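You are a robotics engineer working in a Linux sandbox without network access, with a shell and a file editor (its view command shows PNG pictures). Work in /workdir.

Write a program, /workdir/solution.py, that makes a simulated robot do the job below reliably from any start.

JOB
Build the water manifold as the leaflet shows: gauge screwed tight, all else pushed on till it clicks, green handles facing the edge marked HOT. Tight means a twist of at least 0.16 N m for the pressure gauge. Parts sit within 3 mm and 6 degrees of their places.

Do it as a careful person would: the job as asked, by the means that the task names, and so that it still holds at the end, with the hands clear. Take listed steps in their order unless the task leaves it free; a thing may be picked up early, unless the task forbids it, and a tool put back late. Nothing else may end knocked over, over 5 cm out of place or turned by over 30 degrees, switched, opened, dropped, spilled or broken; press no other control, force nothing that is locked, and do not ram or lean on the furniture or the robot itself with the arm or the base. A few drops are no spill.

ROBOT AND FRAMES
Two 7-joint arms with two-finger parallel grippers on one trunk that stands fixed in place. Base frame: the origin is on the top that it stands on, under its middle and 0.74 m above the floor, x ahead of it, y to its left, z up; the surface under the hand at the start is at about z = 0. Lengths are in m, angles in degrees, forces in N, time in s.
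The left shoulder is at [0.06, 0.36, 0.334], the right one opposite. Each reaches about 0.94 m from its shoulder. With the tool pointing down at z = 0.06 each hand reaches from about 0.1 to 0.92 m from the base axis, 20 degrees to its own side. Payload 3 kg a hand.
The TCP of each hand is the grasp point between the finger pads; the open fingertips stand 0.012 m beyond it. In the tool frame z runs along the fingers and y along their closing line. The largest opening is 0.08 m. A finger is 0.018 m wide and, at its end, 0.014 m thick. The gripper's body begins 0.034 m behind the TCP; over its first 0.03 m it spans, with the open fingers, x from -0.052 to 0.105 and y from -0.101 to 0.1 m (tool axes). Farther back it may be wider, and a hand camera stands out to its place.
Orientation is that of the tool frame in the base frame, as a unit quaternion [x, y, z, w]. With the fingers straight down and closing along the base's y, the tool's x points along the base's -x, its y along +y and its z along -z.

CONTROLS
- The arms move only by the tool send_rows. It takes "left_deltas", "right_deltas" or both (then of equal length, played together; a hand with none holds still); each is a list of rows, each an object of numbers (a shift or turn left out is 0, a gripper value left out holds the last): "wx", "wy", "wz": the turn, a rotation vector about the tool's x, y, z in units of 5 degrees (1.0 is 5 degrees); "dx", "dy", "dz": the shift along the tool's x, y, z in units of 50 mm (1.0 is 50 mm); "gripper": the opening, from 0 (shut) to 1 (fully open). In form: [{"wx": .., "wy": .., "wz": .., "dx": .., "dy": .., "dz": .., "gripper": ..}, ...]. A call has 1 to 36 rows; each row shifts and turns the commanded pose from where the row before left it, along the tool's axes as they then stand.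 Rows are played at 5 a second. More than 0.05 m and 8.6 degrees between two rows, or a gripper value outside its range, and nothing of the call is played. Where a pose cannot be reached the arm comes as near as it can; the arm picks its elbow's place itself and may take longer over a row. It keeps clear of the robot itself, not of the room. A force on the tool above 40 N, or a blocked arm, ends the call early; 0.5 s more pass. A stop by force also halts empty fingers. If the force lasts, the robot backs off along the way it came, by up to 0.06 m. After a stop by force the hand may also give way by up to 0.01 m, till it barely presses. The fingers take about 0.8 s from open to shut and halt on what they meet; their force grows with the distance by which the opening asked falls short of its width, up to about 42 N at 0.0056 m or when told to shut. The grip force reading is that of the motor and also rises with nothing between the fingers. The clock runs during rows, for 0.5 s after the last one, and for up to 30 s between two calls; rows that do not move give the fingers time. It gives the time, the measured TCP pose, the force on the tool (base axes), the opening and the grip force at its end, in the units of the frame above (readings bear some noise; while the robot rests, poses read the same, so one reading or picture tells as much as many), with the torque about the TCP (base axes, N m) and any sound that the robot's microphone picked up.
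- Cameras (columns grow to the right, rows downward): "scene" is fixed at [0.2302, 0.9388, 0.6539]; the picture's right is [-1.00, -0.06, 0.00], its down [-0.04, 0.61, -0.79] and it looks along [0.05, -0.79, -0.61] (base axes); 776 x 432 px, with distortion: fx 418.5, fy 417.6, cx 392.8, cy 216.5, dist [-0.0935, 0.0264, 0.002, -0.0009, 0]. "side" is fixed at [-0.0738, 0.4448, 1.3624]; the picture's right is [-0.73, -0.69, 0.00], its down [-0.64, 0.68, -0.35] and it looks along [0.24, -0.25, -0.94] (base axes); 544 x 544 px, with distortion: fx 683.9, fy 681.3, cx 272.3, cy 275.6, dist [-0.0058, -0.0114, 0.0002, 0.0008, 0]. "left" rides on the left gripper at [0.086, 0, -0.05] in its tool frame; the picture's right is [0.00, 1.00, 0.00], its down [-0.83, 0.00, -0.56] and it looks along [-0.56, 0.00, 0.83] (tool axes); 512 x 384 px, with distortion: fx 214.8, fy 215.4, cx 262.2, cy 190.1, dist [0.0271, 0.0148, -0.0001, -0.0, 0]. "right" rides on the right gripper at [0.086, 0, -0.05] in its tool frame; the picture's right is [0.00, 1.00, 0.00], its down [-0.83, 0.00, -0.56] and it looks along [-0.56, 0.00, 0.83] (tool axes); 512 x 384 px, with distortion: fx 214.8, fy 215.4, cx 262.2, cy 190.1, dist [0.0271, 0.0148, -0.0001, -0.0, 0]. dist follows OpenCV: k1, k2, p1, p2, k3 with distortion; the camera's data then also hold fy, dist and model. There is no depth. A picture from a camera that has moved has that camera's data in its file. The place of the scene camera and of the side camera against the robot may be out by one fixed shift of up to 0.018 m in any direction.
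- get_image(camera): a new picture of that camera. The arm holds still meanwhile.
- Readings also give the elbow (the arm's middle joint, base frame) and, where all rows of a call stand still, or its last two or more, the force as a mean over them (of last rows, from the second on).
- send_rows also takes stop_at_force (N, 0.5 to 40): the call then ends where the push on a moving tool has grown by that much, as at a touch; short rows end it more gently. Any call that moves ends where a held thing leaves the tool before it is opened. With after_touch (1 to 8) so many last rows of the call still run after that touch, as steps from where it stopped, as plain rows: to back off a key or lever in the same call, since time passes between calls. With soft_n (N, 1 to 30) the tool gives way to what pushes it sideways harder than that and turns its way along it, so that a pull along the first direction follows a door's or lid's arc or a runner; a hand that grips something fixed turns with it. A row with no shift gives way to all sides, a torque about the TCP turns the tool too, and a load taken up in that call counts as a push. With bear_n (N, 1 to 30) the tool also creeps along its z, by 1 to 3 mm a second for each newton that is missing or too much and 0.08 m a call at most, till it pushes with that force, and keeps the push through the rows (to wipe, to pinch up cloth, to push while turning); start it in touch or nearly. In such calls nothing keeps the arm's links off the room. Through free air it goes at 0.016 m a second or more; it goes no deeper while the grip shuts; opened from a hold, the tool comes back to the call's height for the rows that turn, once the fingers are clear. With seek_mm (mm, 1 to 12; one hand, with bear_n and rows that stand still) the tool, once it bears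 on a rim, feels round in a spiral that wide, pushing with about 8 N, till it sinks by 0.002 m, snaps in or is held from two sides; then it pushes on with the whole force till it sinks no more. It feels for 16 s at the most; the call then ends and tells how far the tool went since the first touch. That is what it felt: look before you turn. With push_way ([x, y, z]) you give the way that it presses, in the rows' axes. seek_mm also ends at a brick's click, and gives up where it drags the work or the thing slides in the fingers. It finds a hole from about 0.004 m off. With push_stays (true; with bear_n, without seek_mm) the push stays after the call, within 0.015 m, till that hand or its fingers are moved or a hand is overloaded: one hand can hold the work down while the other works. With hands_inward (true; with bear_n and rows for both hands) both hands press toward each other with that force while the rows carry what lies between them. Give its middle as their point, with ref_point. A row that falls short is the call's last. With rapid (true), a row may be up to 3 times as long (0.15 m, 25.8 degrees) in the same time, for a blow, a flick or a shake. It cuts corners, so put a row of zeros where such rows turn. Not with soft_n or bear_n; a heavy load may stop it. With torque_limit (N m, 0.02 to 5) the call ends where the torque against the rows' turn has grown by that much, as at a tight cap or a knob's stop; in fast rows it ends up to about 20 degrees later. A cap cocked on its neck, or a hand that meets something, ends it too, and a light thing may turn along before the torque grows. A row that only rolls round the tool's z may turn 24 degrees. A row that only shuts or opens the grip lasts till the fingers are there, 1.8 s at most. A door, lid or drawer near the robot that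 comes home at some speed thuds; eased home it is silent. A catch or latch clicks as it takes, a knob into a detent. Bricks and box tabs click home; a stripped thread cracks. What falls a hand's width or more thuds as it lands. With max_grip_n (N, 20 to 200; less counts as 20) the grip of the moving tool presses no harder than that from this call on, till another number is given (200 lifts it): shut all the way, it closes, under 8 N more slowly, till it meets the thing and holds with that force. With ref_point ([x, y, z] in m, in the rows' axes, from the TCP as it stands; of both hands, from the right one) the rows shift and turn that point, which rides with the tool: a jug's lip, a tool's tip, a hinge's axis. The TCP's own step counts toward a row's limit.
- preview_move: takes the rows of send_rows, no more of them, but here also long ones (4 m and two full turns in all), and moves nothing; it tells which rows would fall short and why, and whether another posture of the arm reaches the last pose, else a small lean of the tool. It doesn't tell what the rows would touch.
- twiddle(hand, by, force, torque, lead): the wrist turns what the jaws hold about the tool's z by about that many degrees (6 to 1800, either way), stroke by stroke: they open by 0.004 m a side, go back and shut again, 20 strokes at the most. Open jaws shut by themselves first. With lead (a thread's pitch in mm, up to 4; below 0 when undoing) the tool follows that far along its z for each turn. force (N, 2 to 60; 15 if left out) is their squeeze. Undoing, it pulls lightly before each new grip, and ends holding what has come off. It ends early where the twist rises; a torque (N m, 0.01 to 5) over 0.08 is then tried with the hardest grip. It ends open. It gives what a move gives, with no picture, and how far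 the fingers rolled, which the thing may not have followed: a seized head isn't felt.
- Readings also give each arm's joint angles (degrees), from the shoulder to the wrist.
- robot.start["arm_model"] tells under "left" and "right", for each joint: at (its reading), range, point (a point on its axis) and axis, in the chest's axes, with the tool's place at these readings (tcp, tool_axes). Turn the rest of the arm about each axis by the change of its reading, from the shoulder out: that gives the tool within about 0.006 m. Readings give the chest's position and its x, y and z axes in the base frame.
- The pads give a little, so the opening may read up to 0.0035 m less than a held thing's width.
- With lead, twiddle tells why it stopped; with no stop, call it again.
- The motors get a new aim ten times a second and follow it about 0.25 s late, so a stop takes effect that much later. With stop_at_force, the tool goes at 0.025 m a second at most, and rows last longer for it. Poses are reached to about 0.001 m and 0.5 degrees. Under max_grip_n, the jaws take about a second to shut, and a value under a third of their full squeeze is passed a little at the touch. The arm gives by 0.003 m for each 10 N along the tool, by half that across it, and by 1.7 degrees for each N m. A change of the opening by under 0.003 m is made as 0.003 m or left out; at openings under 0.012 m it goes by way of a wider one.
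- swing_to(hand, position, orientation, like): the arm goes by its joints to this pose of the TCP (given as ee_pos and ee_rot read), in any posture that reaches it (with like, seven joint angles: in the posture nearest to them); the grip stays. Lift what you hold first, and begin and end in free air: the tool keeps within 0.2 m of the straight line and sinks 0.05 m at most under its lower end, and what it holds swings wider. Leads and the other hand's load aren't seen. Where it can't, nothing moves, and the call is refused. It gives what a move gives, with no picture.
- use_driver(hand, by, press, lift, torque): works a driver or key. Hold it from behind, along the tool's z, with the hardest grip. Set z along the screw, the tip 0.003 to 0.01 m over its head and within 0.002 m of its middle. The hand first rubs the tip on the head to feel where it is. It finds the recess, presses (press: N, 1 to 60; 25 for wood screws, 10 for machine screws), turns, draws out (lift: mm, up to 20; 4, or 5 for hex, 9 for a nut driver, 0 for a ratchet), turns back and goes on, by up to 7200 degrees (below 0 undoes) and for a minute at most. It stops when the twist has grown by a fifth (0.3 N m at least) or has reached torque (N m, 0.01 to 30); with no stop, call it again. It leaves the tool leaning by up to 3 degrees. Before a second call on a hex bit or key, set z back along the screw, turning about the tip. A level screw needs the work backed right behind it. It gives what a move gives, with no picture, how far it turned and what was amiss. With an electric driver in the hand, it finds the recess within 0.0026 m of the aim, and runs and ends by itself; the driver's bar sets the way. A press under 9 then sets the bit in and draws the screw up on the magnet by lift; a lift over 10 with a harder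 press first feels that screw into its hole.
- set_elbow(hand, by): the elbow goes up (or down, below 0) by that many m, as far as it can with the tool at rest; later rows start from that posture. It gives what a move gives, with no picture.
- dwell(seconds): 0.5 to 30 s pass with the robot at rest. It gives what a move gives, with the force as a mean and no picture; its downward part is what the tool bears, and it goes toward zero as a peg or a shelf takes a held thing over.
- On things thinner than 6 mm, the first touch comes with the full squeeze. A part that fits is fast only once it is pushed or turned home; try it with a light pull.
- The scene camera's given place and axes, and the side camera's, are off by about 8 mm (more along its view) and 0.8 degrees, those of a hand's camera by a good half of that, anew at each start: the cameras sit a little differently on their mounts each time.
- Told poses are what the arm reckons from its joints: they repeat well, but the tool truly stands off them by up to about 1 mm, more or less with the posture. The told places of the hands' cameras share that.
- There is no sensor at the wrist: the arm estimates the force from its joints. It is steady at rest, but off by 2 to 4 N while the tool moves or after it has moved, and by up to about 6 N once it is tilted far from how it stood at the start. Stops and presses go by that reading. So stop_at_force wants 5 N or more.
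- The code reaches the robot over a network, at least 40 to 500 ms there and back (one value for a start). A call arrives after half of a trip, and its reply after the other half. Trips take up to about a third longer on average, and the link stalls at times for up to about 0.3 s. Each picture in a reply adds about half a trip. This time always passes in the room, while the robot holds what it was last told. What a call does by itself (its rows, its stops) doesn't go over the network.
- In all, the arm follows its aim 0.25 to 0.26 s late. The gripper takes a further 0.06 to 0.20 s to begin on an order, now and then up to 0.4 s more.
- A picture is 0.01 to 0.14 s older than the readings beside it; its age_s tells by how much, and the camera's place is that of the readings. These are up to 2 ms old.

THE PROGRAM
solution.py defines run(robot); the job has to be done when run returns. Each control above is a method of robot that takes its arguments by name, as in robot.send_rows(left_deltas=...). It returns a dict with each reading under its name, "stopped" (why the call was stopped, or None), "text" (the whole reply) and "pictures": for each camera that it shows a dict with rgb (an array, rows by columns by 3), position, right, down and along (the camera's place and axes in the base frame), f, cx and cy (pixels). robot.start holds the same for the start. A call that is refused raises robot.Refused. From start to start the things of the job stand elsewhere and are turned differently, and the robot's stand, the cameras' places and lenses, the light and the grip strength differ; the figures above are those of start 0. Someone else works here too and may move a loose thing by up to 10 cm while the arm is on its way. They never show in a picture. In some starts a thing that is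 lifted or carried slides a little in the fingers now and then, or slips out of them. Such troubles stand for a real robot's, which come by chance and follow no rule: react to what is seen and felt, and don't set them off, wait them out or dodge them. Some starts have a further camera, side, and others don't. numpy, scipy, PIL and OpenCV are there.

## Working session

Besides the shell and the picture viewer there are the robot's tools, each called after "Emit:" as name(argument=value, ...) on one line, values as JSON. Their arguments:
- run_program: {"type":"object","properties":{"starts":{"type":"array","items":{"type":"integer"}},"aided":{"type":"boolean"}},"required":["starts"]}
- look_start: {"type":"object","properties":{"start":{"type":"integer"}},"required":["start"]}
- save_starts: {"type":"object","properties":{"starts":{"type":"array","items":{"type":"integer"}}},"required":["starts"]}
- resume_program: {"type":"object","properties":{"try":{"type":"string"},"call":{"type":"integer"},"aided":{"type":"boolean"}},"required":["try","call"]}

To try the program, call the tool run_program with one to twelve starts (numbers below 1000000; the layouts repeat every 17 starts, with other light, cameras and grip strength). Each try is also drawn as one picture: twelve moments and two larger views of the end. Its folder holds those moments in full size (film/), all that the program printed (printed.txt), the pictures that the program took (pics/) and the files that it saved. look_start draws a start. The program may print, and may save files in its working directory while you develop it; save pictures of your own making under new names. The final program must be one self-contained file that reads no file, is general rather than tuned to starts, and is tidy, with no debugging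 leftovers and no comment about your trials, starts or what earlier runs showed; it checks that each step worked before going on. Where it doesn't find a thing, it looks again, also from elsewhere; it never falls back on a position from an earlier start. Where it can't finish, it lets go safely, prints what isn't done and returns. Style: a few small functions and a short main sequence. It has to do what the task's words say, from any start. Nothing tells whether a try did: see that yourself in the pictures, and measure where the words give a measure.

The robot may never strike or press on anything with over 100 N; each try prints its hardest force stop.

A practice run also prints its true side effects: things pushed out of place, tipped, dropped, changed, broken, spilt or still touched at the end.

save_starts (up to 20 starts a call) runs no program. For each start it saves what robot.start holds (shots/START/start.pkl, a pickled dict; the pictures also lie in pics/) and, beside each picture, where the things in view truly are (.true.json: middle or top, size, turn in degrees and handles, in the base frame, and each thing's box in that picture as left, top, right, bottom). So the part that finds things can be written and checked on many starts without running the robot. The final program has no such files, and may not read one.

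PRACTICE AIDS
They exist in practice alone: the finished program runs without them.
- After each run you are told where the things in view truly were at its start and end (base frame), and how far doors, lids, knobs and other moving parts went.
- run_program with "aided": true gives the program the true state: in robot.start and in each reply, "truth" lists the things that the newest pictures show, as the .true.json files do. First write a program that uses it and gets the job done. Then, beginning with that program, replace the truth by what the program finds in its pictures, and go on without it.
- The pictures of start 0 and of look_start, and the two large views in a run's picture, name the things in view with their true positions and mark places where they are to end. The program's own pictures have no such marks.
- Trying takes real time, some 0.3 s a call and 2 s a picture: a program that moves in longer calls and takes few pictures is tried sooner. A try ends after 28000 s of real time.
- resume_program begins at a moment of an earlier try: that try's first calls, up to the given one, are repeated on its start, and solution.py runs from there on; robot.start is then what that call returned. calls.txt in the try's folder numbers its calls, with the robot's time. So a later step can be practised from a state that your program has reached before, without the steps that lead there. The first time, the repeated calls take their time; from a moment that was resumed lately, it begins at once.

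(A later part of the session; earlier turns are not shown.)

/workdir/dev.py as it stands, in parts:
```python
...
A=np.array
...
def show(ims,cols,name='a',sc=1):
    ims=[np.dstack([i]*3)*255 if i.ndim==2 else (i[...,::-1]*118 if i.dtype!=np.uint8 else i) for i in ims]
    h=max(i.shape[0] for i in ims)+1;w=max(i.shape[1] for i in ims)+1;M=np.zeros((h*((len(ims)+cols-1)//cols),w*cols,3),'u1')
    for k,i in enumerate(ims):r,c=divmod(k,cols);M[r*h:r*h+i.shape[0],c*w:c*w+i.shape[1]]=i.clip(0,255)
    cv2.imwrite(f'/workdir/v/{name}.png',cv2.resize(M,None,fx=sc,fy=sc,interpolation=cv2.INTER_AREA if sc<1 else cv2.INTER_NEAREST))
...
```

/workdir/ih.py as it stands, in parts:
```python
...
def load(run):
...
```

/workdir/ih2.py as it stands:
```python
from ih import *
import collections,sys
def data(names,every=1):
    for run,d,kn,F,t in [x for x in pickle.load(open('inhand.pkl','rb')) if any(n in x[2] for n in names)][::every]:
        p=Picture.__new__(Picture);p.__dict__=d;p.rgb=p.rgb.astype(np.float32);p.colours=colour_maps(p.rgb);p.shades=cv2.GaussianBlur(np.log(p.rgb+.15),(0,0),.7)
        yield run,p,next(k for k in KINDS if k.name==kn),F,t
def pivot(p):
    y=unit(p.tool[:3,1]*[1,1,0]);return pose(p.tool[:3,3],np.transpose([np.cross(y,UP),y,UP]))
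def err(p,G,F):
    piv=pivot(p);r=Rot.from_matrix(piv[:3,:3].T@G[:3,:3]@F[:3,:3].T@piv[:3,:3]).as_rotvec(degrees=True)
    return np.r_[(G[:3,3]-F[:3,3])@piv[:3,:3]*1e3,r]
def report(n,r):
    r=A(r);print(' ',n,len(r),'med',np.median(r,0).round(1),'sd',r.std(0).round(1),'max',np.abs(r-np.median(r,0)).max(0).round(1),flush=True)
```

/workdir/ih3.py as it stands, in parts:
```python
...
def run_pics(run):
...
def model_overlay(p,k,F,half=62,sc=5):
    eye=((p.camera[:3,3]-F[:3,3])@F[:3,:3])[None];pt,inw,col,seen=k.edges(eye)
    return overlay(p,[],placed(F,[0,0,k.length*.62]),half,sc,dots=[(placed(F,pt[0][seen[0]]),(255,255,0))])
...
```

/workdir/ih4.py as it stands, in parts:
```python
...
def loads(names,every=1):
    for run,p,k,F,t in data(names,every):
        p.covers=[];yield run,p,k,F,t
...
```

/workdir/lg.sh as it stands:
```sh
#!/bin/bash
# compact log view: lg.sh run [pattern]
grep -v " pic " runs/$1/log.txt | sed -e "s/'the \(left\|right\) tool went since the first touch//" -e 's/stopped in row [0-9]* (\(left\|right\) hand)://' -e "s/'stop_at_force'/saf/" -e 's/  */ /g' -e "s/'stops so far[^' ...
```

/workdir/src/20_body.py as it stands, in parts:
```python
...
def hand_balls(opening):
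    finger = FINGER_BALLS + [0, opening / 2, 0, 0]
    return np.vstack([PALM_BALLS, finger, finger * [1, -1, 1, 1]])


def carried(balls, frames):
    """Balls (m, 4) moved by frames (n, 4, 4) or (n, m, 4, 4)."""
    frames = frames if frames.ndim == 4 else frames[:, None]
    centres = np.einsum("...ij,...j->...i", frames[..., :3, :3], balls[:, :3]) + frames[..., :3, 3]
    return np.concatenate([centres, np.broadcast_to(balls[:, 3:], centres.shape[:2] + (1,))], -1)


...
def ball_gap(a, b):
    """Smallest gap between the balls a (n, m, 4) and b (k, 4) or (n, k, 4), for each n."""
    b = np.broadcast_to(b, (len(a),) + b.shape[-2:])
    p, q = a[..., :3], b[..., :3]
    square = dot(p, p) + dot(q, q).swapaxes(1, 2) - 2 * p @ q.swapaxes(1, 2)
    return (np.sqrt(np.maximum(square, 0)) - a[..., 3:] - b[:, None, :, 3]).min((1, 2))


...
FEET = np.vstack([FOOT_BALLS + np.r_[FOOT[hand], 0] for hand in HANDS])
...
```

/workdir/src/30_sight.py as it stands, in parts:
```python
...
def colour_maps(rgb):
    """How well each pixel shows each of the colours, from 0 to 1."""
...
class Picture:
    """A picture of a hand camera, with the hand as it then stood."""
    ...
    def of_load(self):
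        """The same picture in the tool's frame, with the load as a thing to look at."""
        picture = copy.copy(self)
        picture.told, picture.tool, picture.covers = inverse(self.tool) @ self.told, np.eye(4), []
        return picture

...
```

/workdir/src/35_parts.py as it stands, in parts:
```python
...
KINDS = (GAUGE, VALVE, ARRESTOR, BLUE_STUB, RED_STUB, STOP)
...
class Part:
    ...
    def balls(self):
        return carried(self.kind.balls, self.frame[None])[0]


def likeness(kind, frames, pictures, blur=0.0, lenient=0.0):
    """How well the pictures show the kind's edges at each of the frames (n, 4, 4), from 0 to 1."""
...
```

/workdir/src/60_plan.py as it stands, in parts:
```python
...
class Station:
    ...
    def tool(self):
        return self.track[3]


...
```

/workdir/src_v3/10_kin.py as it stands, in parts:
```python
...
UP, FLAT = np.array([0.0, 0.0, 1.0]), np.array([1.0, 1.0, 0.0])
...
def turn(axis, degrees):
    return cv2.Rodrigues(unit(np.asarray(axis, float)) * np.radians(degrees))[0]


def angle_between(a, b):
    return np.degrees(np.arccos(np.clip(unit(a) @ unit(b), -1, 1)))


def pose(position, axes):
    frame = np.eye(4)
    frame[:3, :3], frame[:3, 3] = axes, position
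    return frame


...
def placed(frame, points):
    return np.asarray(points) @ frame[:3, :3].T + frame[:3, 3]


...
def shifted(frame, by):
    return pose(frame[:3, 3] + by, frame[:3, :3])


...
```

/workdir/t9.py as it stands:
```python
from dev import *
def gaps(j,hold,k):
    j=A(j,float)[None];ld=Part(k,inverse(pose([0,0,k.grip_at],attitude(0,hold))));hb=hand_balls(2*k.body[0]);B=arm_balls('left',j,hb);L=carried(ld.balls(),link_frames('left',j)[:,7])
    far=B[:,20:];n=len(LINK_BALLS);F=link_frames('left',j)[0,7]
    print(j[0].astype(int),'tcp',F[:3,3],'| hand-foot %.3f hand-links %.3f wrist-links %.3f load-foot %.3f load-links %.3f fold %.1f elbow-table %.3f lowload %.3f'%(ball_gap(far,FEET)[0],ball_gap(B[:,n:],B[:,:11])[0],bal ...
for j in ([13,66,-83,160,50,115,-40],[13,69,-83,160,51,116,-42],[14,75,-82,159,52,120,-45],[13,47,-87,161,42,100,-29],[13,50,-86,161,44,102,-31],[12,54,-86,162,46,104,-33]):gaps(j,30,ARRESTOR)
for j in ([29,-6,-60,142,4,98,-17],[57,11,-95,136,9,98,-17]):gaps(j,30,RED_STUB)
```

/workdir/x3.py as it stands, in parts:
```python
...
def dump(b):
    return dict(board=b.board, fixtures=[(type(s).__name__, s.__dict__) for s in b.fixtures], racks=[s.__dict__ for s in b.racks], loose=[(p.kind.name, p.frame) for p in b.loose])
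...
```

```bash
cd /workdir && grep -l "## stick" runs/*/log.txt; cat ih4.py | head -40; sed -n '/## stick/,/## put down/p' runs/022_start5/log.txt | cut -c1-170 | head -50
```

```text
runs/018_start0/log.txt
runs/021_start0/log.txt
runs/021_start7/log.txt
runs/022_start14/log.txt
runs/022_start15/log.txt
runs/022_start5/log.txt
runs/022_start7/log.txt
from ih2 import *
def loads(names,every=1):
    for run,p,k,F,t in data(names,every):
        p.covers=[];yield run,p,k,F,t
def fit1(k,hold,pics,len_,spread):
    pivot=pose(np.zeros(3),np.transpose([np.cross([0,1,0],hold[:3,2]),[0,1,0],hold[:3,2]]))
    seen,s=refine(k,hold,pics,pivot,spread,lenient=len_)
    ch=inverse(pivot)@seen@inverse(hold)@pivot;top=k.length*UP
    return np.r_[(seen-hold)[:3,3]@pivot[:3,:3]*1e3,Rot.from_matrix(ch[:3,:3]).as_rotvec(degrees=True),pics[0].project(placed(seen,top))[1]-pics[0].project(placed(hold,top))[1],s]
if __name__=='__main__':
  D=list(loads(['stub','arrestor','valve','stop'],2));print(len(D))
  for len_ in map(float,sys.argv[1:]):
    R=collections.defaultdict(list)
    for run,p,k,F,t in D:
        R[k.name.split()[-1]].append(fit1(k,inverse(p.tool)@F,[p.of_load()],len_,[.002,.0007,.002,.7,3,4*bool(k.handle)]))
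    print('lenient',len_)
    for n,r in R.items():report(n,r)
## stick left red stub
129 send l  g0.40 t302 [266.6  44.7 132.1] F [-0.6 -0.8 -0.3] w 0.0321 0.1 
131 pic 29 left
## hover red stub 0.339 [0.341 0.58  0.   ] | est [340.1 579.    0. ] 90.0 true ipe stub [340. 580.  50.] -90.0 0
132 send l   t306 [340.  579.1 139.8] F [-0.9  0.   0.1] w 0.0321 0.0 
133 send l {'stop_at_force': 12}  t309 [340.  579.   85.2] F [-1.2  0.5  0.6] w 0.0321 0.1 
134 send l  g0.00 t311 [339.8 579.   84.9] F [-1.2  0.5  0.6] w 0.0151 33.4 
135 send l {'stop_at_force': 12}  t314 [339.9 579.4 139.6] F [-1.4  1.2  1.3] w 0.0151 33.1 
## TREE 191
157 pic 30 left
## slide red stub 15.0 0.288 0.12
## load red stub SLID TRUE [ 7.4  0.5 -3. ]  tilt 17
158 send l {'stop_at_force': 12}  t347 [182.1 376.4  96.7] F [-1.8  0.2  0.9] w 0.0151 33.0 
159 send l {'stop_at_force': 12}  t351 [200.2 406.4  97.2] F [-2.3 -0.7  1.1] w 0.0151 33.2 
160 send l   t352 [198.4 403.5  97.1] F [-1.4  0.3  1. ] w 0.0151 33.0 
161 send l {'stop_at_force': 24}  t354 [198.3 402.7 147.5] F [-1.7  0.4 -0.9] w 0.0151 33.3 
162 pic 31 left
## TREE 10
171 pic 32 left
## nudged [0.181 0.425 0.   ] 0.467 | est [169.5 425.5   0. ] 90.0 true end stop [169. 426.  15.] -80.0 0
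## TREE 23
## OFF left [-63.   3.  24. 154. -22. 105.  34.] [ 14.  -0. -14.  -0.   0.  -0.  -1.]
182 pic 33 left
## slide red stub 4.5 0.273 0.244
## load red stub SLID TRUE [ 8.6 -2.1 11.6]  tilt 15
183 send l {'stop_at_force': 12}  t393 [200.7 390.3 101.3] F [-0.9  0.4  1.6] w 0.0151 32.5 
184 send l {'stop_at_force': 12}  t396 [210.6 424.  101.2] F [-1.5 -0.2  0.5] w 0.0151 33.0 
185 send l   t397 [209.5 420.2 101.2] F [-1.   0.1  0.6] w 0.0151 32.9 
186 send l {'stop_at_force': 24}  t399 [209.2 419.3 151.5] F [-2.2 -1.1  1. ] w 0.0151 33.1 
187 pic 34 left
## TREE 72
193 pic 35 left
## nudged [0.177 0.454 0.   ] 0.437 | est [167.2 428.    0. ] 90.0 true end stop [168. 428.  15.] -75.0 0
## put down [0.341 0.58  0.   ] 0.03
## stick left arrestor
210 send l  g0.47 t467 [333.7 573.1 174.6] F [-1.   0.1  0.1] w 0.0382 0.1 
## TREE 4
213 pic 37 left
## hover arrestor 0.42 [ 0.301 -0.195  0.   ] | est [ 298.6 -195.2    0. ] 90.0 true arrestor [ 300. -195.   53.] -98.0 0
214 send l   t473 [ 299.3 -195.2  142.4] F [-1.1  0.1  0.7] w 0.0382 0.1 
215 send l {'stop_at_force': 12}  t476 [ 298.9 -195.4   87.1] F [-0.9 -1.3  0.1] w 0.0382 0.0 
216 send l  g0.00 t477 [ 298.9 -195.3   87. ] F [-0.8 -1.3  0.4] w 0.0214 33.0 
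217 send l {'stop_at_force': 12}  t480 [ 298.8 -194.6  141.5] F [ 0.  -0.7 -0.5] w 0.0214 32.6 
## TREE 64
233 pic 38 left
## slide arrestor 6.5 0.252 0.223
## load arrestor SLID TRUE [ 3.9 -0.8 -1.6]  tilt 24
234 send l {'stop_at_force': 12}  t504 [199.  387.1  92.1] F [-1.8 -0.7 -0.1] w 0.0212 33.1 
235 send l {'stop_at_force': 12}  t507 [208.1 421.3  92.8] F [-1.7 -0.6 -0.3] w 0.0212 33.2 
236 send l   t508 [206.6 417.   92.6] F [-1.4  0.  -0.3] w 0.0212 32.6 
```

```bash
cd /workdir && for r in 018_start0 021_start0 021_start7 022_start15 022_start7; do echo "== $r"; sed -n '/## stick/,/## put down/{p}' runs/$r/log.txt | grep -E "##" | grep -vE "TREE|OFF|frames|found|rough|odd" | cut -c1-150 | head -24;  grep -A6 "## put down" runs/$r/log.txt | grep "## load" | head -3; done
```

```text
== 018_start0
## stick left red stub
## hover red stub 0.321 [0.34  0.581 0.   ] | est [338.6 579.9   0. ] 90.0 true ipe stub [340. 580.  50.] -90.0 0
## nudged [0.167 0.455 0.   ] [ 0.966 -0.259  0.   ] 0.494 | est [196.  444.7   0. ] 90.0 true end stop [196. 445.  15.] -122.0 0
## then None
## REF left [65.0, -55.0, -69.0, 166.0, -50.0, 93.0, 19.0] [65.0, -52.0, -78.0, 170.0, -54.0, 97.0, 19.0]
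## REF left [65.0, -55.0, -69.0, 166.0, -50.0, 93.0, 19.0] [65.0, -53.0, -73.0, 168.0, -52.0, 95.0, 19.0]
## REF left [65.0, -55.0, -69.0, 166.0, -50.0, 93.0, 19.0] [65.0, -54.0, -71.0, 167.0, -51.0, 94.0, 19.0]
## REF left [71.0, -77.0, -59.0, 170.0, -65.0, 103.0, 23.0] [66.0, -62.0, -67.0, 170.0, -58.0, 98.0, 20.0]
## REF left [68.0, -69.0, -62.0, 170.0, -61.0, 100.0, 21.0] [66.0, -62.0, -67.0, 170.0, -58.0, 98.0, 20.0]
## REF left [68.0, -69.0, -62.0, 170.0, -61.0, 100.0, 21.0] [67.0, -65.0, -65.0, 170.0, -60.0, 99.0, 20.0]
## REF left [58.0, -53.0, -73.0, 164.0, -54.0, 98.0, 25.0] [65.0, -52.0, -78.0, 170.0, -54.0, 97.0, 19.0]
## REF left [58.0, -53.0, -73.0, 164.0, -54.0, 98.0, 25.0] [61.0, -52.0, -75.0, 167.0, -54.0, 98.0, 22.0]
## REF left [59.0, -51.0, -74.0, 166.0, -54.0, 97.0, 23.0] [61.0, -52.0, -75.0, 167.0, -54.0, 98.0, 22.0]
## REF left [59.0, -51.0, -74.0, 166.0, -54.0, 97.0, 23.0] [63.0, -56.0, -74.0, 170.0, -52.0, 102.0, 19.0]
## REF left [59.0, -51.0, -74.0, 166.0, -54.0, 97.0, 23.0] [61.0, -54.0, -74.0, 168.0, -53.0, 99.0, 21.0]
## REF left [59.0, -51.0, -74.0, 166.0, -54.0, 97.0, 23.0] [60.0, -52.0, -74.0, 167.0, -53.0, 98.0, 22.0]
## TROUBLE the robot refuses the left arm's way
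## put down [0.34  0.581 0.   ] 0.059
## stick left red stub
## hover red stub 0.31 [0.34  0.581 0.   ] | est [340.  579.7   0. ] 100.2 true ipe stub [339. 579.  50.] -80.0 0
## TROUBLE a end stop is not where it was
## put down [0.34  0.581 0.   ] 0.227
## load red stub SLID foot [ 6.   0.3 -0.3] mid [ 3.9  0.1 -0.4] rot [ 0.2 -2.4  0. ] TRUE [ 1.  -1.   0.5]  tilt 0
## load red stub SLID foot [-2.2 -0.2 -4.3] mid [-0.9 -0.3 -4.4] rot [0.1 1.5 0. ] TRUE [-2.  -1.1  0.6]  tilt 0
== 021_start0
## stick left arrestor
## hover arrestor 0.475 [ 0.3   -0.195  0.   ] | est [ 300.8 -194.5    0. ] 90.0 true arrestor [ 300. -195.   53.] -98.0 0
## nudged [0.168 0.455 0.   ] [ 0.966 -0.259  0.   ] 0.539 | est [196.7 445.8   0. ] 90.0 true end stop [196. 446.  15.] -122.0 0
## then None
## nudged [0.197 0.446 0.   ] [ 0.866 -0.5    0.   ] 0.558 | est [223.7 432.4   0. ] 90.0 true end stop [223. 432.  15.] -129.0 0
## then 7.641
## nudged [0.224 0.432 0.   ] [ 0.707 -0.707  0.   ] 0.546 | est [246.8 411.6   0. ] 90.0 true end stop [246. 412.  15.] -124.0 0
## then None
## put down [ 0.3   -0.195  0.   ] 0.03
## stick right arrestor
## hover arrestor 0.439 [ 0.3   -0.195  0.   ] | est [ 298.4 -196.6    0. ] 90.1 true arrestor [ 300. -196.   53.] -99.0 0
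## TROUBLE the end stop is not where it was
## put down [ 0.3   -0.195  0.   ] 0.191
## load arrestor  TRUE [-0.1 -0.4  0.3]  tilt 1
## load arrestor  TRUE [ 1.9  1.6 -0.1]  tilt 0
== 021_start7
## stick right arrestor
## hover arrestor 0.445 [ 0.301 -0.193  0.   ] | est [ 300.5 -194.3    0. ] 90.0 true arrestor [ 300. -195.   53.] -98.0 0
## nudged [0.201 0.447 0.   ] [0.5   0.866 0.   ] 0.568 | est [214.2 474.1   0. ] 90.0 true end stop [214. 473.  15.] -129.0 0
## then None
## put down [ 0.301 -0.193  0.   ] 0.172
## stick left red stub
## hover red stub 0.367 [0.339 0.581 0.   ] | est [339.3 580.2   0. ] 90.0 true ipe stub [340. 580.  50.] -90.0 0
## TROUBLE the end stop is not where it was
## put down [0.339 0.581 0.   ] 0.189
## load arrestor  TRUE [-1.  -0.8 -0.1]  tilt 0
## load red stub  TRUE [0.2 0.5 0.1]  tilt 0
== 022_start15
## stick left red stub
## hover red stub 0.348 [0.34 0.58 0.  ] | est [339.3 579.6   0. ] 90.0 true ipe stub [340. 580.  50.] -90.0 0
## slide red stub 2.0 0.44 0.416
## load red stub  TRUE [-0.7 -0.5 -0.1]  tilt 30
## nudged [0.169 0.38  0.   ] 0.508 | est [169.6 381.4   0. ] 90.0 true end stop [171. 380.  15.] -110.0 0
## slide red stub -4.0 0.225 0.214
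## load red stub  TRUE [ 3.2 -1.9  0.3]  tilt 30
## nudged [0.177 0.41  0.   ] 0.526 | est [172.8 415.7   0. ] 90.0 true end stop [173. 415.  15.] -93.0 0
## slide red stub 11.5 0.38 0.251
## load red stub SLID TRUE [ 3.9 -0.2 -2.1]  tilt 23
## nudged [0.188 0.442 0.   ] 0.494 | est [186.  444.2   0. ] 90.0 true end stop [187. 443.  15.] -95.0 0
## put down [0.34 0.58 0.  ] 0.041
## load red stub  TRUE [-1.1 -1.2  9.5]  tilt 7
== 022_start7
## stick right arrestor
## hover arrestor 0.428 [ 0.301 -0.194  0.   ] | est [ 299.9 -194.6    0. ] 90.0 true arrestor [ 300. -195.   53.] -98.0 0
## slide arrestor 0.5 0.435 0.434
## load arrestor  TRUE [ 0.  -0.9 -0.6]  tilt 30
## nudged [0.18  0.468 0.   ] 0.495 | est [179.5 467.2   0. ] 90.0 true end stop [179. 466.  15.] -116.0 0
## put down [ 0.301 -0.194  0.   ] 0.077
## load arrestor  TRUE [-0.3 -0.4 -0.1]  tilt 0
```

```bash
cd /workdir && cat ih2.py ih3.py | head -70
```

```text
from ih import *
import collections,sys
def data(names,every=1):
    for run,d,kn,F,t in [x for x in pickle.load(open('inhand.pkl','rb')) if any(n in x[2] for n in names)][::every]:
        p=Picture.__new__(Picture);p.__dict__=d;p.rgb=p.rgb.astype(np.float32);p.colours=colour_maps(p.rgb);p.shades=cv2.GaussianBlur(np.log(p.rgb+.15),(0,0),.7)
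        yield run,p,next(k for k in KINDS if k.name==kn),F,t
def pivot(p):
    y=unit(p.tool[:3,1]*[1,1,0]);return pose(p.tool[:3,3],np.transpose([np.cross(y,UP),y,UP]))
def err(p,G,F):
    piv=pivot(p);r=Rot.from_matrix(piv[:3,:3].T@G[:3,:3]@F[:3,:3].T@piv[:3,:3]).as_rotvec(degrees=True)
    return np.r_[(G[:3,3]-F[:3,3])@piv[:3,:3]*1e3,r]
def report(n,r):
    r=A(r);print(' ',n,len(r),'med',np.median(r,0).round(1),'sd',r.std(0).round(1),'max',np.abs(r-np.median(r,0)).max(0).round(1),flush=True)
"""in-hand pairs from runs of the new logger"""
from sv import *
import re
def run_pics(run):
    d='runs/'+run;arms,_,_=survey_data(run)
    T={n:t for n,name,t in pickle.load(open(d+'/truth.pkl','rb'))}
    M=pose([.0864,0,-.0505],np.transpose([[0,1,0],[-.827,0,-.562],[-.562,0,.827]]))
    files={int(f.split('/')[-1].split('_')[0]):f for f in glob.glob(d+'/pics/*t.png') if '/000_' not in f}
    order=sorted(files);w={'left':.08,'right':.08};out=[];recent=[]
    def pic(n,call,h):
        f=files[order[n-1]];j=json.load(open(f[:-4]+'.json'));j['rgb']=cv2.imread(f)[:,:,::-1];a=arms[h]
        a.tool=pose(j['position'],np.transpose([j['right'],j['down'],j['along']]))@np.linalg.inv(M);a.opening=w[h]
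        p=Picture(j,a);p.name=f;p.truth=T.get(call,[]);return p
    for l in open(d+'/log.txt'):
        m=re.match(r'(\d+) (send|twid|swin) ([lr]) .* w (\S+) ',l)
        if m:w['left' if m[3]=='l' else 'right']=float(m[4])
        m=re.match(r'(\d+) pic (\d+) (\w+)',l)
        if m:recent.append((int(m[2]),int(m[1]),m[3]))
        if l.startswith('## load'):
            k=next(k for k in KINDS if k.name in l);out.append((k,[pic(*r) for r in recent[-2:]],l.strip()))
    return out
def true_frame(k,p):
    tcp=p.tool[:3,3]
    if k is GAUGE:return level(tcp-k.grip_at*UP)
    ts=[t for t in p.truth if all(w in t['name'] for w in k.name.split()) and norm(A(t['centre'])[:2]-tcp[:2])<.015]
    if not ts:return level(tcp-k.grip_at*UP)
    t=ts[0];R=turn(UP,t['yaw']-90);return pose(A(t['centre'])-.0055*R[:,0]*(k is VALVE)-k.length/2*UP,R)
def model_overlay(p,k,F,half=62,sc=5):
    eye=((p.camera[:3,3]-F[:3,3])@F[:3,:3])[None];pt,inw,col,seen=k.edges(eye)
    return overlay(p,[],placed(F,[0,0,k.length*.62]),half,sc,dots=[(placed(F,pt[0][seen[0]]),(255,255,0))])
if __name__=='__main__':
    L=[x for x in run_pics('018_start4') if x[0] is ARRESTOR]+[x for x in run_pics('018_start0') if x[0] is RED_STUB]
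    show([model_overlay(p,k,true_frame(k,p),80,2) for k,ps,l in L for p in ps],4)
    for k,ps,l in L:print(l,[p.name for p in ps])
```

```bash
cd /workdir && cat > t10.py <<'E'
"""2-D in-hand fit on real stick pictures"""
from ih3 import *
import dev,ih3
dev.note=lambda *a,**k:None
def cases(run):
    out=[]
    for k,ps,l in run_pics(run):
        if k.length<.09:continue
        p=ps[-1];ts=[t for t in p.truth if all(w in t['name'] for w in k.name.split())]
        t=min(ts,key=lambda t:norm(A(t['centre'])-p.tool[:3,3]));c=placed(inverse(p.tool),t['centre'])
        up=p.tool[:3,:3].T@UP;best=None
        for th in np.arange(-70,70,.5):
            ax=turn([0,1,0],th)@-UP;e=abs(angle_between(ax,up)-t['tilt'])+abs(np.cross(c*[1,0,1],ax)[1])*1000
            if best is None or e<best[0]:best=(e,th,ax)
        _,th,ax=best;F=pose(c*[1,0,1]-ax*k.length/2,turn([0,1,0],th)@np.diag([-1.,1,-1]))
        out.append((run,k,p,F,th,l))
    return out
if __name__=='__main__':
    C=[c for r in ('022_start5','022_start15','022_start14','022_start7') for c in cases(r)]
    for run,k,p,F,th,l in C:print(run,k.name,'theta',th,'tcp in part',(inverse(F)[:3,3]*1e3).round(1),'tool tilt %.0f'%angle_between(p.tool[:3,2],-UP),l[8:60])
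    show([model_overlay(p,k,p.tool@F,70,2) for run,k,p,F,th,l in C],5)
    pickle.dump([(run,k.name,{a:b for a,b in p.__dict__.items() if a not in('colours','shades')},F,th) for run,k,p,F,th,l in C],open('sticks.pkl','wb'))
E
time python t10.py
```

```text
022_start5 red stub theta -42.5 tcp in part [-0.2  0.  84.7] tool tilt 60 red stub SLID TRUE [ 7.4  0.5 -3. ]  tilt 17
022_start5 red stub theta -45.0 tcp in part [-0.1  0.  84.6] tool tilt 60 red stub SLID TRUE [ 8.6 -2.1 11.6]  tilt 15
022_start5 red stub theta -45.0 tcp in part [ 0.4  0.  83.9] tool tilt 30 red stub  TRUE [-1.3  0.3 18.8]  tilt 15
022_start5 arrestor theta -36.0 tcp in part [-0.1  0.  86.5] tool tilt 60 arrestor SLID TRUE [ 3.9 -0.8 -1.6]  tilt 24
022_start5 arrestor theta -36.0 tcp in part [ 0.2  0.  86.7] tool tilt 45 arrestor  TRUE [2.1 0.1 5.6]  tilt 9
022_start5 arrestor theta -36.5 tcp in part [-0.5  0.  86.9] tool tilt 30 arrestor  TRUE [1.8 0.  6. ]  tilt 6
022_start15 red stub theta -30.0 tcp in part [-0.3  0.  84.6] tool tilt 60 red stub  TRUE [-0.7 -0.5 -0.1]  tilt 30
022_start15 red stub theta -29.5 tcp in part [-0.6  0.  83.8] tool tilt 60 red stub  TRUE [ 3.2 -1.9  0.3]  tilt 30
022_start15 red stub theta -37.0 tcp in part [ 0.5  0.  85.2] tool tilt 60 red stub SLID TRUE [ 3.9 -0.2 -2.1]  tilt 23
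022_start15 red stub theta -36.5 tcp in part [ 0.8  0.  85.3] tool tilt 30 red stub  TRUE [-1.1 -1.2  9.5]  tilt 7
022_start14 arrestor theta -30.0 tcp in part [-1.3  0.  86.3] tool tilt 30 arrestor  TRUE [ 0.2  0.  -0.1]  tilt 0
022_start14 arrestor theta -30.5 tcp in part [ -1.    0.  104.3] tool tilt 30 arrestor SLID TRUE [  1.    0.1 -17.7]  tilt 0
022_start14 arrestor theta -31.0 tcp in part [  0.3   0.  100.9] tool tilt 30 arrestor  TRUE [-0.1  0.   2.1]  tilt 1
022_start14 arrestor theta -42.0 tcp in part [-1.   0.  86.4] tool tilt 42 arrestor  TRUE [ 1.2 -0.1 -0.3]  tilt 0
022_start14 red stub theta -30.0 tcp in part [-0.7  0.  84.7] tool tilt 60 red stub  TRUE [ 0.1  0.9 -0. ]  tilt 30
022_start14 red stub theta -30.5 tcp in part [-1.3  0.  84.6] tool tilt 30 red stub  TRUE [ 1.3 -0.1  0.3]  tilt 0
022_start14 red stub theta -42.5 tcp in part [-1.1  0.  84.1] tool tilt 60 red stub  TRUE [ 1.6 -0.5 -0.1]  tilt 18
022_start14 red stub theta -42.5 tcp in part [-0.3  0.  84.5] tool tilt 42 red stub  TRUE [ 0.9 -0.5 -0.1]  tilt 0
022_start7 arrestor theta -15.0 tcp in part [-1.1  0.  87.6] tool tilt 45 arrestor  TRUE [ 0.  -0.9 -0.6]  tilt 30
022_start7 arrestor theta -14.5 tcp in part [ 0.3  0.  88. ] tool tilt 15 arrestor  TRUE [-0.3 -0.4 -0.1]  tilt 0
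real	0m20.408s
user	0m19.602s
sys	0m0.737s
```

View /workdir/v/a.png

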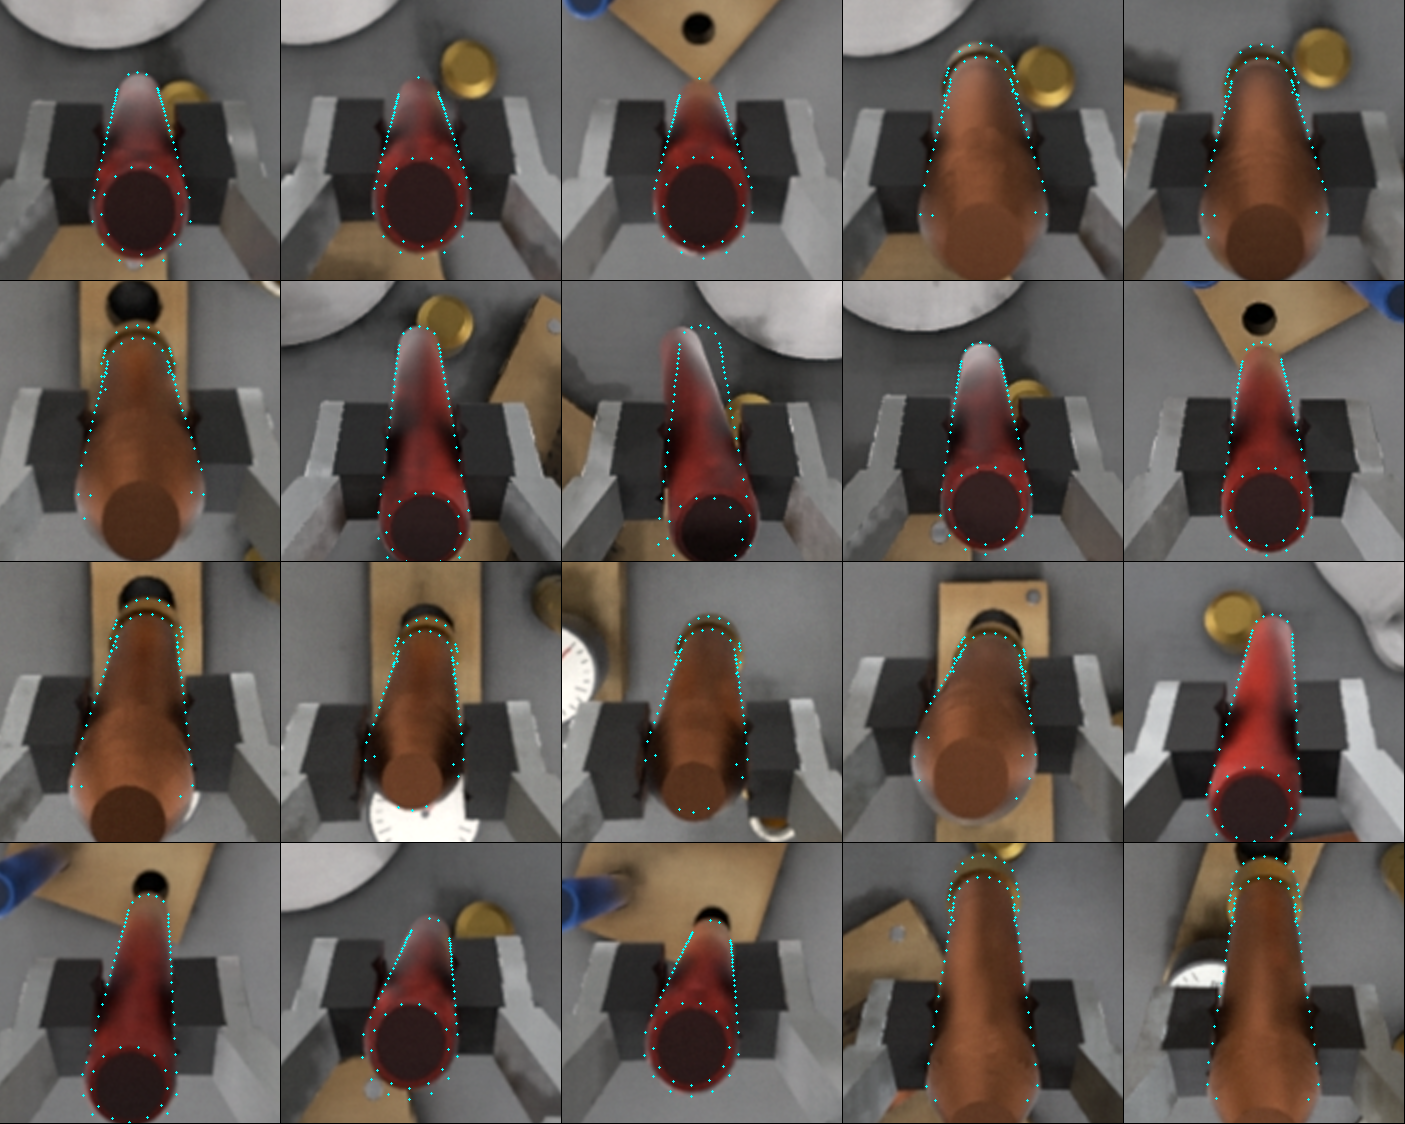

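```bash
cd /workdir && cat > t11.py <<'E'
from ih4 import *
import dev
dev.note=lambda *a,**k:None
def mk(d):
    p=Picture.__new__(Picture);p.__dict__=d;p.colours=colour_maps(p.rgb);p.shades=cv2.GaussianBlur(np.log(p.rgb+.15),(0,0),.7);return p
D=[('real',next(k for k in KINDS if k.name==kn),mk(d),F) for run,kn,d,F,th in pickle.load(open('sticks.pkl','rb'))]
D+=[('old',k,p,inverse(p.tool)@F) for run,p,k,F,t in loads(['stub','arrestor','valve','stop'],2)]
S=np.arange(-.02,.0281,.001);TH=np.arange(-20,20.1,1)
M=[]
for tag,k,p,hold in D:
    fr=np.array([pose(np.zeros(3),turn([0,1,0],th))@shifted(hold,-s*hold[:3,2]) for s in S for th in TH])
    M.append((tag,k.name,angle_between(hold[:3,2],-UP),[likeness(k,fr,[p.of_load()],b,L).reshape(len(S),len(TH)) for b,L in ((.001,.4),(0,.4),(.001,1),(0,1),(0,0))]))
pickle.dump(M,open('maps2d.pkl','wb'))
E
time python t11.py; cat > t12.py <<'E'
import pickle,numpy as np,collections
from scipy import ndimage
np.set_printoptions(suppress=True,linewidth=220,precision=2)
M=pickle.load(open('maps2d.pkl','rb'));S=np.arange(-20,28.1,1);TH=np.arange(-20,20.1,1)
for v in range(5):
    print('variant',v);R=collections.defaultdict(list)
    for tag,kn,lean,ms in M:
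        m=ndimage.gaussian_filter(ms[v],.7);i,j=np.unravel_index(m.argmax(),m.shape)
        R[tag+' '+kn.split()[-1]].append((S[i],TH[j],m.max()/m[20,20]))
    for n,r in R.items():
        r=np.array(r);print('  ',n,len(r),'slide',np.percentile(r[:,0],[0,10,50,90,100]),'turn',np.percentile(r[:,1],[0,10,50,90,100]),'gain',np.percentile(r[:,2],[50,90,100]))
E
python t12.py
```

```text
variant 0
   real stub 11 slide [-7. -5. -1.  0.  0.] turn [-20. -11.  -5.   1.   1.] gain [1.07 1.26 1.33]
   real arrestor 9 slide [-2.  -0.4  1.   1.2  2. ] turn [-1.  -0.2  1.   1.2  2. ] gain [1.02 1.09 1.15]
   old stop 9 slide [-16.   -3.2   0.    1.    1. ] turn [-13.   -5.    6.   17.2  18. ] gain [1.09 1.45 1.88]
   old valve 36 slide [-1.   0.   1.   1.5  3. ] turn [-4.  -1.5  0.   1.   2. ] gain [1.03 1.1  1.3 ]
   old arrestor 12 slide [-3.  -0.9  0.   1.9 25. ] turn [-4.  0.  0.  1.  2.] gain [1.02 1.11 1.19]
   old stub 36 slide [-20.  -10.5  -2.    1.    2. ] turn [-20.  -11.   -5.    1.5   6. ] gain [1.07 1.27 1.87]
variant 1
   real stub 11 slide [-3. -1. -1.  1.  2.] turn [-19.  -8.  -5.   3.   3.] gain [1.11 1.29 1.35]
   real arrestor 9 slide [-2.  -0.4  0.   1.2  2. ] turn [-1.  -0.2  1.   1.2  2. ] gain [1.03 1.13 1.18]
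   old stop 9 slide [-17.   -4.2   0.    1.    1. ] turn [-12.   -4.    5.   12.2  13. ] gain [1.11 1.57 1.82]
   old valve 36 slide [-1.  0.  1.  2.  3.] turn [-4. -2.  0.  1.  2.] gain [1.03 1.14 1.35]
   old arrestor 12 slide [-3.   0.   0.   1.9 25. ] turn [-4.   0.   0.5  1.   2. ] gain [1.03 1.11 1.21]
   old stub 36 slide [-20.  -18.   -1.    1.5   2. ] turn [-12.   -9.   -4.5   2.    6. ] gain [1.1  1.28 2.14]
variant 2
   real stub 11 slide [-6. -2. -1.  0.  1.] turn [-20.  -3.   0.   1.   1.] gain [1.02 1.06 1.35]
   real arrestor 9 slide [-2.  -1.2  1.   7.4 25. ] turn [0.  0.8 1.  5.  5. ] gain [1.05 1.14 1.25]
   old stop 9 slide [-20.  -19.2   0.    0.2   1. ] turn [ 1.   1.8  6.   9.  13. ] gain [1.04 1.27 1.3 ]
   old valve 36 slide [-1.  0.  1.  2.  4.] turn [-3.   0.   1.   2.5 10. ] gain [1.02 1.06 1.18]
   old arrestor 12 slide [ 0.   0.   0.5  1.9 12. ] turn [-1.   0.   3.   6.8  8. ] gain [1.05 1.12 1.16]
   old stub 36 slide [-3.  -1.5  0.   1.5  3. ] turn [-7.  -4.5  0.   5.   7. ] gain [1.04 1.12 1.36]
variant 3
   real stub 11 slide [-6. -3. -1.  1.  4.] turn [-20.  -3.   0.   4.   9.] gain [1.04 1.06 1.37]
   real arrestor 9 slide [-2.  -0.4  1.  21.8 25. ] turn [-1.  -0.2  1.   5.2  6. ] gain [1.04 1.17 1.27]
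   old stop 9 slide [-20.   -4.8   0.    1.    1. ] turn [-1.   0.6  3.   8.4 10. ] gain [1.07 1.31 1.38]
   old valve 36 slide [-1.  0.  1.  3.  4.] turn [-3.  -0.5  1.   5.5 10. ] gain [1.02 1.1  1.24]
   old arrestor 12 slide [-1.   0.   1.   1.9 21. ] turn [-3.   0.   3.   6.8  8. ] gain [1.06 1.13 1.18]
   old stub 36 slide [-3.  -2.   0.   1.5  3. ] turn [-6. -3.  0.  4.  7.] gain [1.05 1.16 1.51]
variant 4
   real stub 11 slide [-5. -3. -1.  0.  0.] turn [-20. -11.  -6.  -4.   0.] gain [1.56 2.01 2.47]
   real arrestor 9 slide [-2.  -2.   0.   1.2  2. ] turn [-5. -5.  1.  2.  2.] gain [1.1  1.2  1.23]
   old stop 9 slide [-16.   -4.    0.    1.8   5. ] turn [-20.  -13.6   2.   18.2  19. ] gain [ 1.64  5.57 19.14]
   old valve 36 slide [-1.  0.  1.  2.  3.] turn [-6. -2. -1.  1.  2.] gain [1.07 1.24 1.57]
   old arrestor 12 slide [-3.   0.   0.   1.9 25. ] turn [-4.  0.  1.  1.  2.] gain [1.03 1.14 1.3 ]
   old stub 36 slide [-20.  -20.   -3.5   1.    2. ] turn [-20.  -11.5  -8.   -5.    1. ] gain [1.4  1.81 4.21]
real	4m5.937s
user	3m53.818s
sys	0m21.932s
```

```bash
cd /workdir && cat > t13.py <<'E'
from dev import *
for run,kn,d,F,th in pickle.load(open('sticks.pkl','rb')):
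    k=next(k for k in KINDS if k.name==kn);T=d['tool'];L=carried(Part(k,F).balls(),T[None]);H=carried(hand_balls(d['opening']),T[None])
    if ball_gap(L,FEET)[0]<.1:print(run,kn,th,T[:3,3],'tip',placed(T@F,[0,0,0]),'load %.3f hand %.3f'%(ball_gap(L,FEET)[0],ball_gap(H,FEET)[0]))
E
python t13.py; python t9.py | cut -c1-210; python - <<'E'
import pickle,numpy as np
for s in range(20):
    try:st=pickle.load(open(f'/workdir/shots/{s}/start.pkl','rb'))
    except Exception as e:continue
    p=st['pictures']['scene'];print(s,np.round(p['position'],2),np.round(p['along'],2),round(p['f']),[ (t['name'][-4:],np.round(t['centre'][:2],3).tolist()) for t in st['truth'] if np.hypot(t['centre'][0]-.06,t['centre'][1]-.36)<.2])
E
```

```text
022_start5 red stub -42.5 [0.185 0.378 0.132] tip [0.16  0.378 0.051] load 0.030 hand 0.055
022_start5 red stub -45.0 [0.202 0.391 0.147] tip [0.181 0.397 0.065] load 0.055 hand 0.070
022_start5 arrestor -36.0 [0.199 0.388 0.136] tip [0.165 0.397 0.057] load 0.038 hand 0.066
022_start5 arrestor -36.0 [0.194 0.43  0.147] tip [0.181 0.427 0.062] load 0.064 hand 0.080
022_start15 red stub -30.0 [0.189 0.29  0.131] tip [0.168 0.326 0.058] load 0.043 hand 0.071
022_start15 red stub -29.5 [0.192 0.37  0.131] tip [0.157 0.347 0.059] load 0.028 hand 0.057
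022_start15 red stub -37.0 [0.19  0.394 0.131] tip [0.156 0.394 0.053] load 0.031 hand 0.062
022_start14 red stub -30.0 [0.111 0.506 0.131] tip [0.122 0.466 0.058] load 0.052 hand 0.078
022_start14 red stub -42.5 [0.195 0.408 0.137] tip [0.171 0.414 0.056] load 0.052 hand 0.066
[ 13  66 -83 160  50 115 -40] tcp [0.112 0.482 0.137] | hand-foot 0.054 hand-links 0.037 wrist-links 0.051 load-foot 0.029 load-links 0.064 fold 5.6 elbow-table 0.184 lowload 0.059
[ 13  69 -83 160  51 116 -42] tcp [0.108 0.485 0.135] | hand-foot 0.055 hand-links 0.037 wrist-links 0.050 load-foot 0.029 load-links 0.065 fold 5.6 elbow-table 0.186 lowload 0.057
[ 14  75 -82 159  52 120 -45] tcp [0.107 0.485 0.135] | hand-foot 0.055 hand-links 0.038 wrist-links 0.054 load-foot 0.028 load-links 0.066 fold 6.7 elbow-table 0.185 lowload 0.056
[ 13  47 -87 161  42 100 -29] tcp [0.108 0.493 0.139] | hand-foot 0.064 hand-links 0.039 wrist-links 0.055 load-foot 0.034 load-links 0.070 fold 4.0 elbow-table 0.192 lowload 0.059
[ 13  50 -86 161  44 102 -31] tcp [0.109 0.491 0.136] | hand-foot 0.062 hand-links 0.040 wrist-links 0.053 load-foot 0.034 load-links 0.070 fold 4.1 elbow-table 0.189 lowload 0.057
[ 12  54 -86 162  46 104 -33] tcp [0.102 0.486 0.135] | hand-foot 0.055 hand-links 0.036 wrist-links 0.045 load-foot 0.028 load-links 0.065 fold 3.1 elbow-table 0.190 lowload 0.056
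[ 29  -6 -60 142   4  98 -17] tcp [0.291 0.47  0.234] | hand-foot 0.205 hand-links 0.119 wrist-links 0.203 load-foot 0.162 load-links 0.159 fold 27.0 elbow-table 0.293 lowload 0.160
[ 57  11 -95 136   9  98 -17] tcp [0.303 0.53  0.24 ] | hand-foot 0.247 hand-links 0.141 wrist-links 0.226 load-foot 0.205 load-links 0.178 fold 27.8 elbow-table 0.315 lowload 0.161Traceback (most recent call last):
  File "<stdin>", line 5, in <module>
KeyError: 'truth'
```

```bash
cd /workdir && ./lg.sh 022_start14 '## REF' 200 | sed 's/\.0//g' | tail -32 | uniq | cut -c12-; sed -n '/TROUBLE the arrestor does not/,$p' runs/022_start14/log.txt | grep '##' | grep -vE "REF|TREE|OFF" | cut -c1-140 | head -40
```

```text
 [18, 44, -88, 159, 40, 100, -27] [12, 54, -86, 162, 46, 104, -33]
 [15, 47, -87, 161, 42, 101, -29] [12, 54, -86, 162, 46, 104, -33]
 [15, 47, -87, 161, 42, 101, -29] [13, 50, -86, 161, 44, 103, -31]
 [14, 47, -87, 161, 42, 100, -29] [13, 50, -86, 161, 44, 103, -31]
 [14, 47, -87, 161, 42, 100, -29] [12, 54, -86, 162, 46, 104, -33]
 [14, 47, -87, 161, 42, 100, -29] [13, 50, -86, 161, 44, 102, -31]
 [13, 47, -87, 161, 42, 100, -29] [13, 50, -86, 161, 44, 102, -31]
 [13, 47, -87, 161, 42, 100, -29] [12, 54, -86, 162, 46, 104, -33]
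 [13, 47, -87, 161, 42, 100, -29] [13, 50, -86, 162, 44, 102, -31]
 [13, 47, -87, 161, 42, 100, -29] [13, 48, -87, 161, 43, 101, -30]
 [50, 71, -84, 154, 42, 120, -48] [47, 79, -81, 160, 46, 113, -57]
 [50, 71, -84, 154, 42, 120, -48] [48, 75, -82, 157, 44, 117, -52]
 [49, 69, -84, 156, 42, 116, -48] [48, 75, -82, 157, 44, 117, -52]
 [44, 69, -85, 156, 48, 117, -65] [47, 79, -81, 160, 46, 113, -57]
 [45, 70, -83, 158, 46, 112, -59] [47, 79, -81, 160, 46, 113, -57]
 [45, 70, -83, 158, 46, 112, -59] [46, 74, -82, 159, 46, 113, -58]
 [54, 64, -94, 155, 51, 126, -70] [50, 73, -87, 157, 49, 121, -65]
 [52, 64, -91, 156, 49, 121, -66] [50, 73, -87, 157, 49, 121, -65]
 [52, 64, -91, 156, 49, 121, -66] [51, 69, -89, 157, 49, 121, -65]
 [46, 57, -88, 158, 25, 99, -39] [45, 59, -84, 162, 40, 100, -45]
 [46, 57, -88, 158, 25, 99, -39] [46, 58, -86, 160, 32, 100, -42]
 [46, 55, -88, 159, 28, 98, -39] [46, 58, -86, 160, 32, 100, -42]
 [50, 69, -89, 159, 38, 103, -26] [45, 59, -84, 162, 40, 100, -45]
 [50, 69, -89, 159, 38, 103, -26] [48, 64, -87, 160, 39, 102, -36]
 [49, 64, -88, 160, 38, 101, -29] [48, 64, -87, 160, 39, 102, -36]
 [29, 72, -81, 164, 29, 88, -26] [37, 67, -82, 163, 35, 95, -36]
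 [32, 67, -82, 163, 31, 90, -29] [37, 67, -82, 163, 35, 95, -36]
 [32, 67, -82, 163, 31, 90, -29] [35, 67, -82, 163, 33, 92, -32]
 [41, 63, -93, 160, 37, 99, -34] [45, 59, -84, 162, 40, 100, -45]
 [41, 63, -93, 160, 37, 99, -34] [43, 61, -89, 161, 38, 100, -40]
 [42, 60, -92, 161, 37, 98, -35] [43, 61, -89, 161, 38, 100, -40]
## TROUBLE the arrestor does not go into its rack
## put down [ 0.354 -0.119  0.   ] 0.081
## slide arrestor -2.0 0.462 0.413
## load arrestor  TRUE [-0.1  0.   2.1]  tilt 1
## stick left arrestor
## hover arrestor 0.369 [ 0.354 -0.119  0.   ] | est [ 353.1 -118.3    0. ] 90.0 true arrestor [ 354. -119.   53.] -100.0 0
## TROUBLE the arrestor slipped out of the left hand
## frames arrestor 10675
## rough arrestor 0.433 [0.075 0.54  0.011] 92.913
## frames arrestor 4309
## found arrestor 0.471 mid [ 75.7 540.4  12.1] axis [-0.92 -0.39 -0.05] x [ 0.04  0.03 -1.  ]
## found arrestor 0.47 mid [ 75.8 540.4  12.1] axis [-0.92 -0.39 -0.05] x [ 0.04  0.02 -1.  ]
## found arrestor 0.434 mid [ 74.8 540.   11.4] axis [-0.92 -0.39 -0.05] x [ 0.05  0.02 -1.  ]
## found arrestor 0.29 mid [ 50.1 529.2   8.2] axis [0.9  0.4  0.16] x [ 0.15  0.06 -0.99]
## odd [('arrestor', [0.072, 0.538, 0.013], -68.0, 92)]
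## stick left arrestor
## hover arrestor 0.445 [ 0.235 -0.194  0.   ] | est [ 234.3 -194.8    0. ] 90.0 true arrestor [ 235. -195.   53.] -98.0 0
## TROUBLE the robot refuses the left arm's way
## put down [ 0.235 -0.194  0.   ] 0.189
## slide arrestor -4.0 0.325 0.302
## load arrestor  TRUE [ 1.2 -0.1 -0.3]  tilt 0
## stick left red stub
## hover red stub 0.337 [0.339 0.58  0.   ] | est [338.7 580.    0. ] 90.0 true ipe stub [340. 580.  50.] -90.0 0
## slide red stub -1.5 0.398 0.39
## load red stub  TRUE [ 0.1  0.9 -0. ]  tilt 30
## nudged [0.17 0.44 0.  ] 0.486 | est [170.8 440.7   0. ] 90.0 true end stop [172. 441.  15.] -52.0 0
## put down [0.339 0.58  0.   ] 0.106
## slide red stub -1.0 0.408 0.357
## load red stub  TRUE [ 1.3 -0.1  0.3]  tilt 0
## stick left red stub
## hover red stub 0.347 [0.339 0.58  0.   ] | est [339.7 580.2   0. ] 79.9 true ipe stub [341. 580.  50.] -100.0 0
## slide red stub -0.5 0.334 0.334
## load red stub  TRUE [ 1.6 -0.5 -0.1]  tilt 18
## nudged [0.171 0.471 0.   ] 0.509 | est [169.7 470.6   0. ] 90.0 true end stop [170. 471.  15.] -43.0 0
## put down [0.339 0.58  0.   ] 0.164
## slide red stub -0.5 0.39 0.379
## load red stub  TRUE [ 0.9 -0.5 -0.1]  tilt 0
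## hover end stop 0.431 [0.17  0.471 0.   ] | est [169.9 471.2   0. ] 90.0 true end stop [170. 471.  15.] -43.0 0
## fit left end stop on hot port 3
## slide end stop 0.5 0.477 0.457
```

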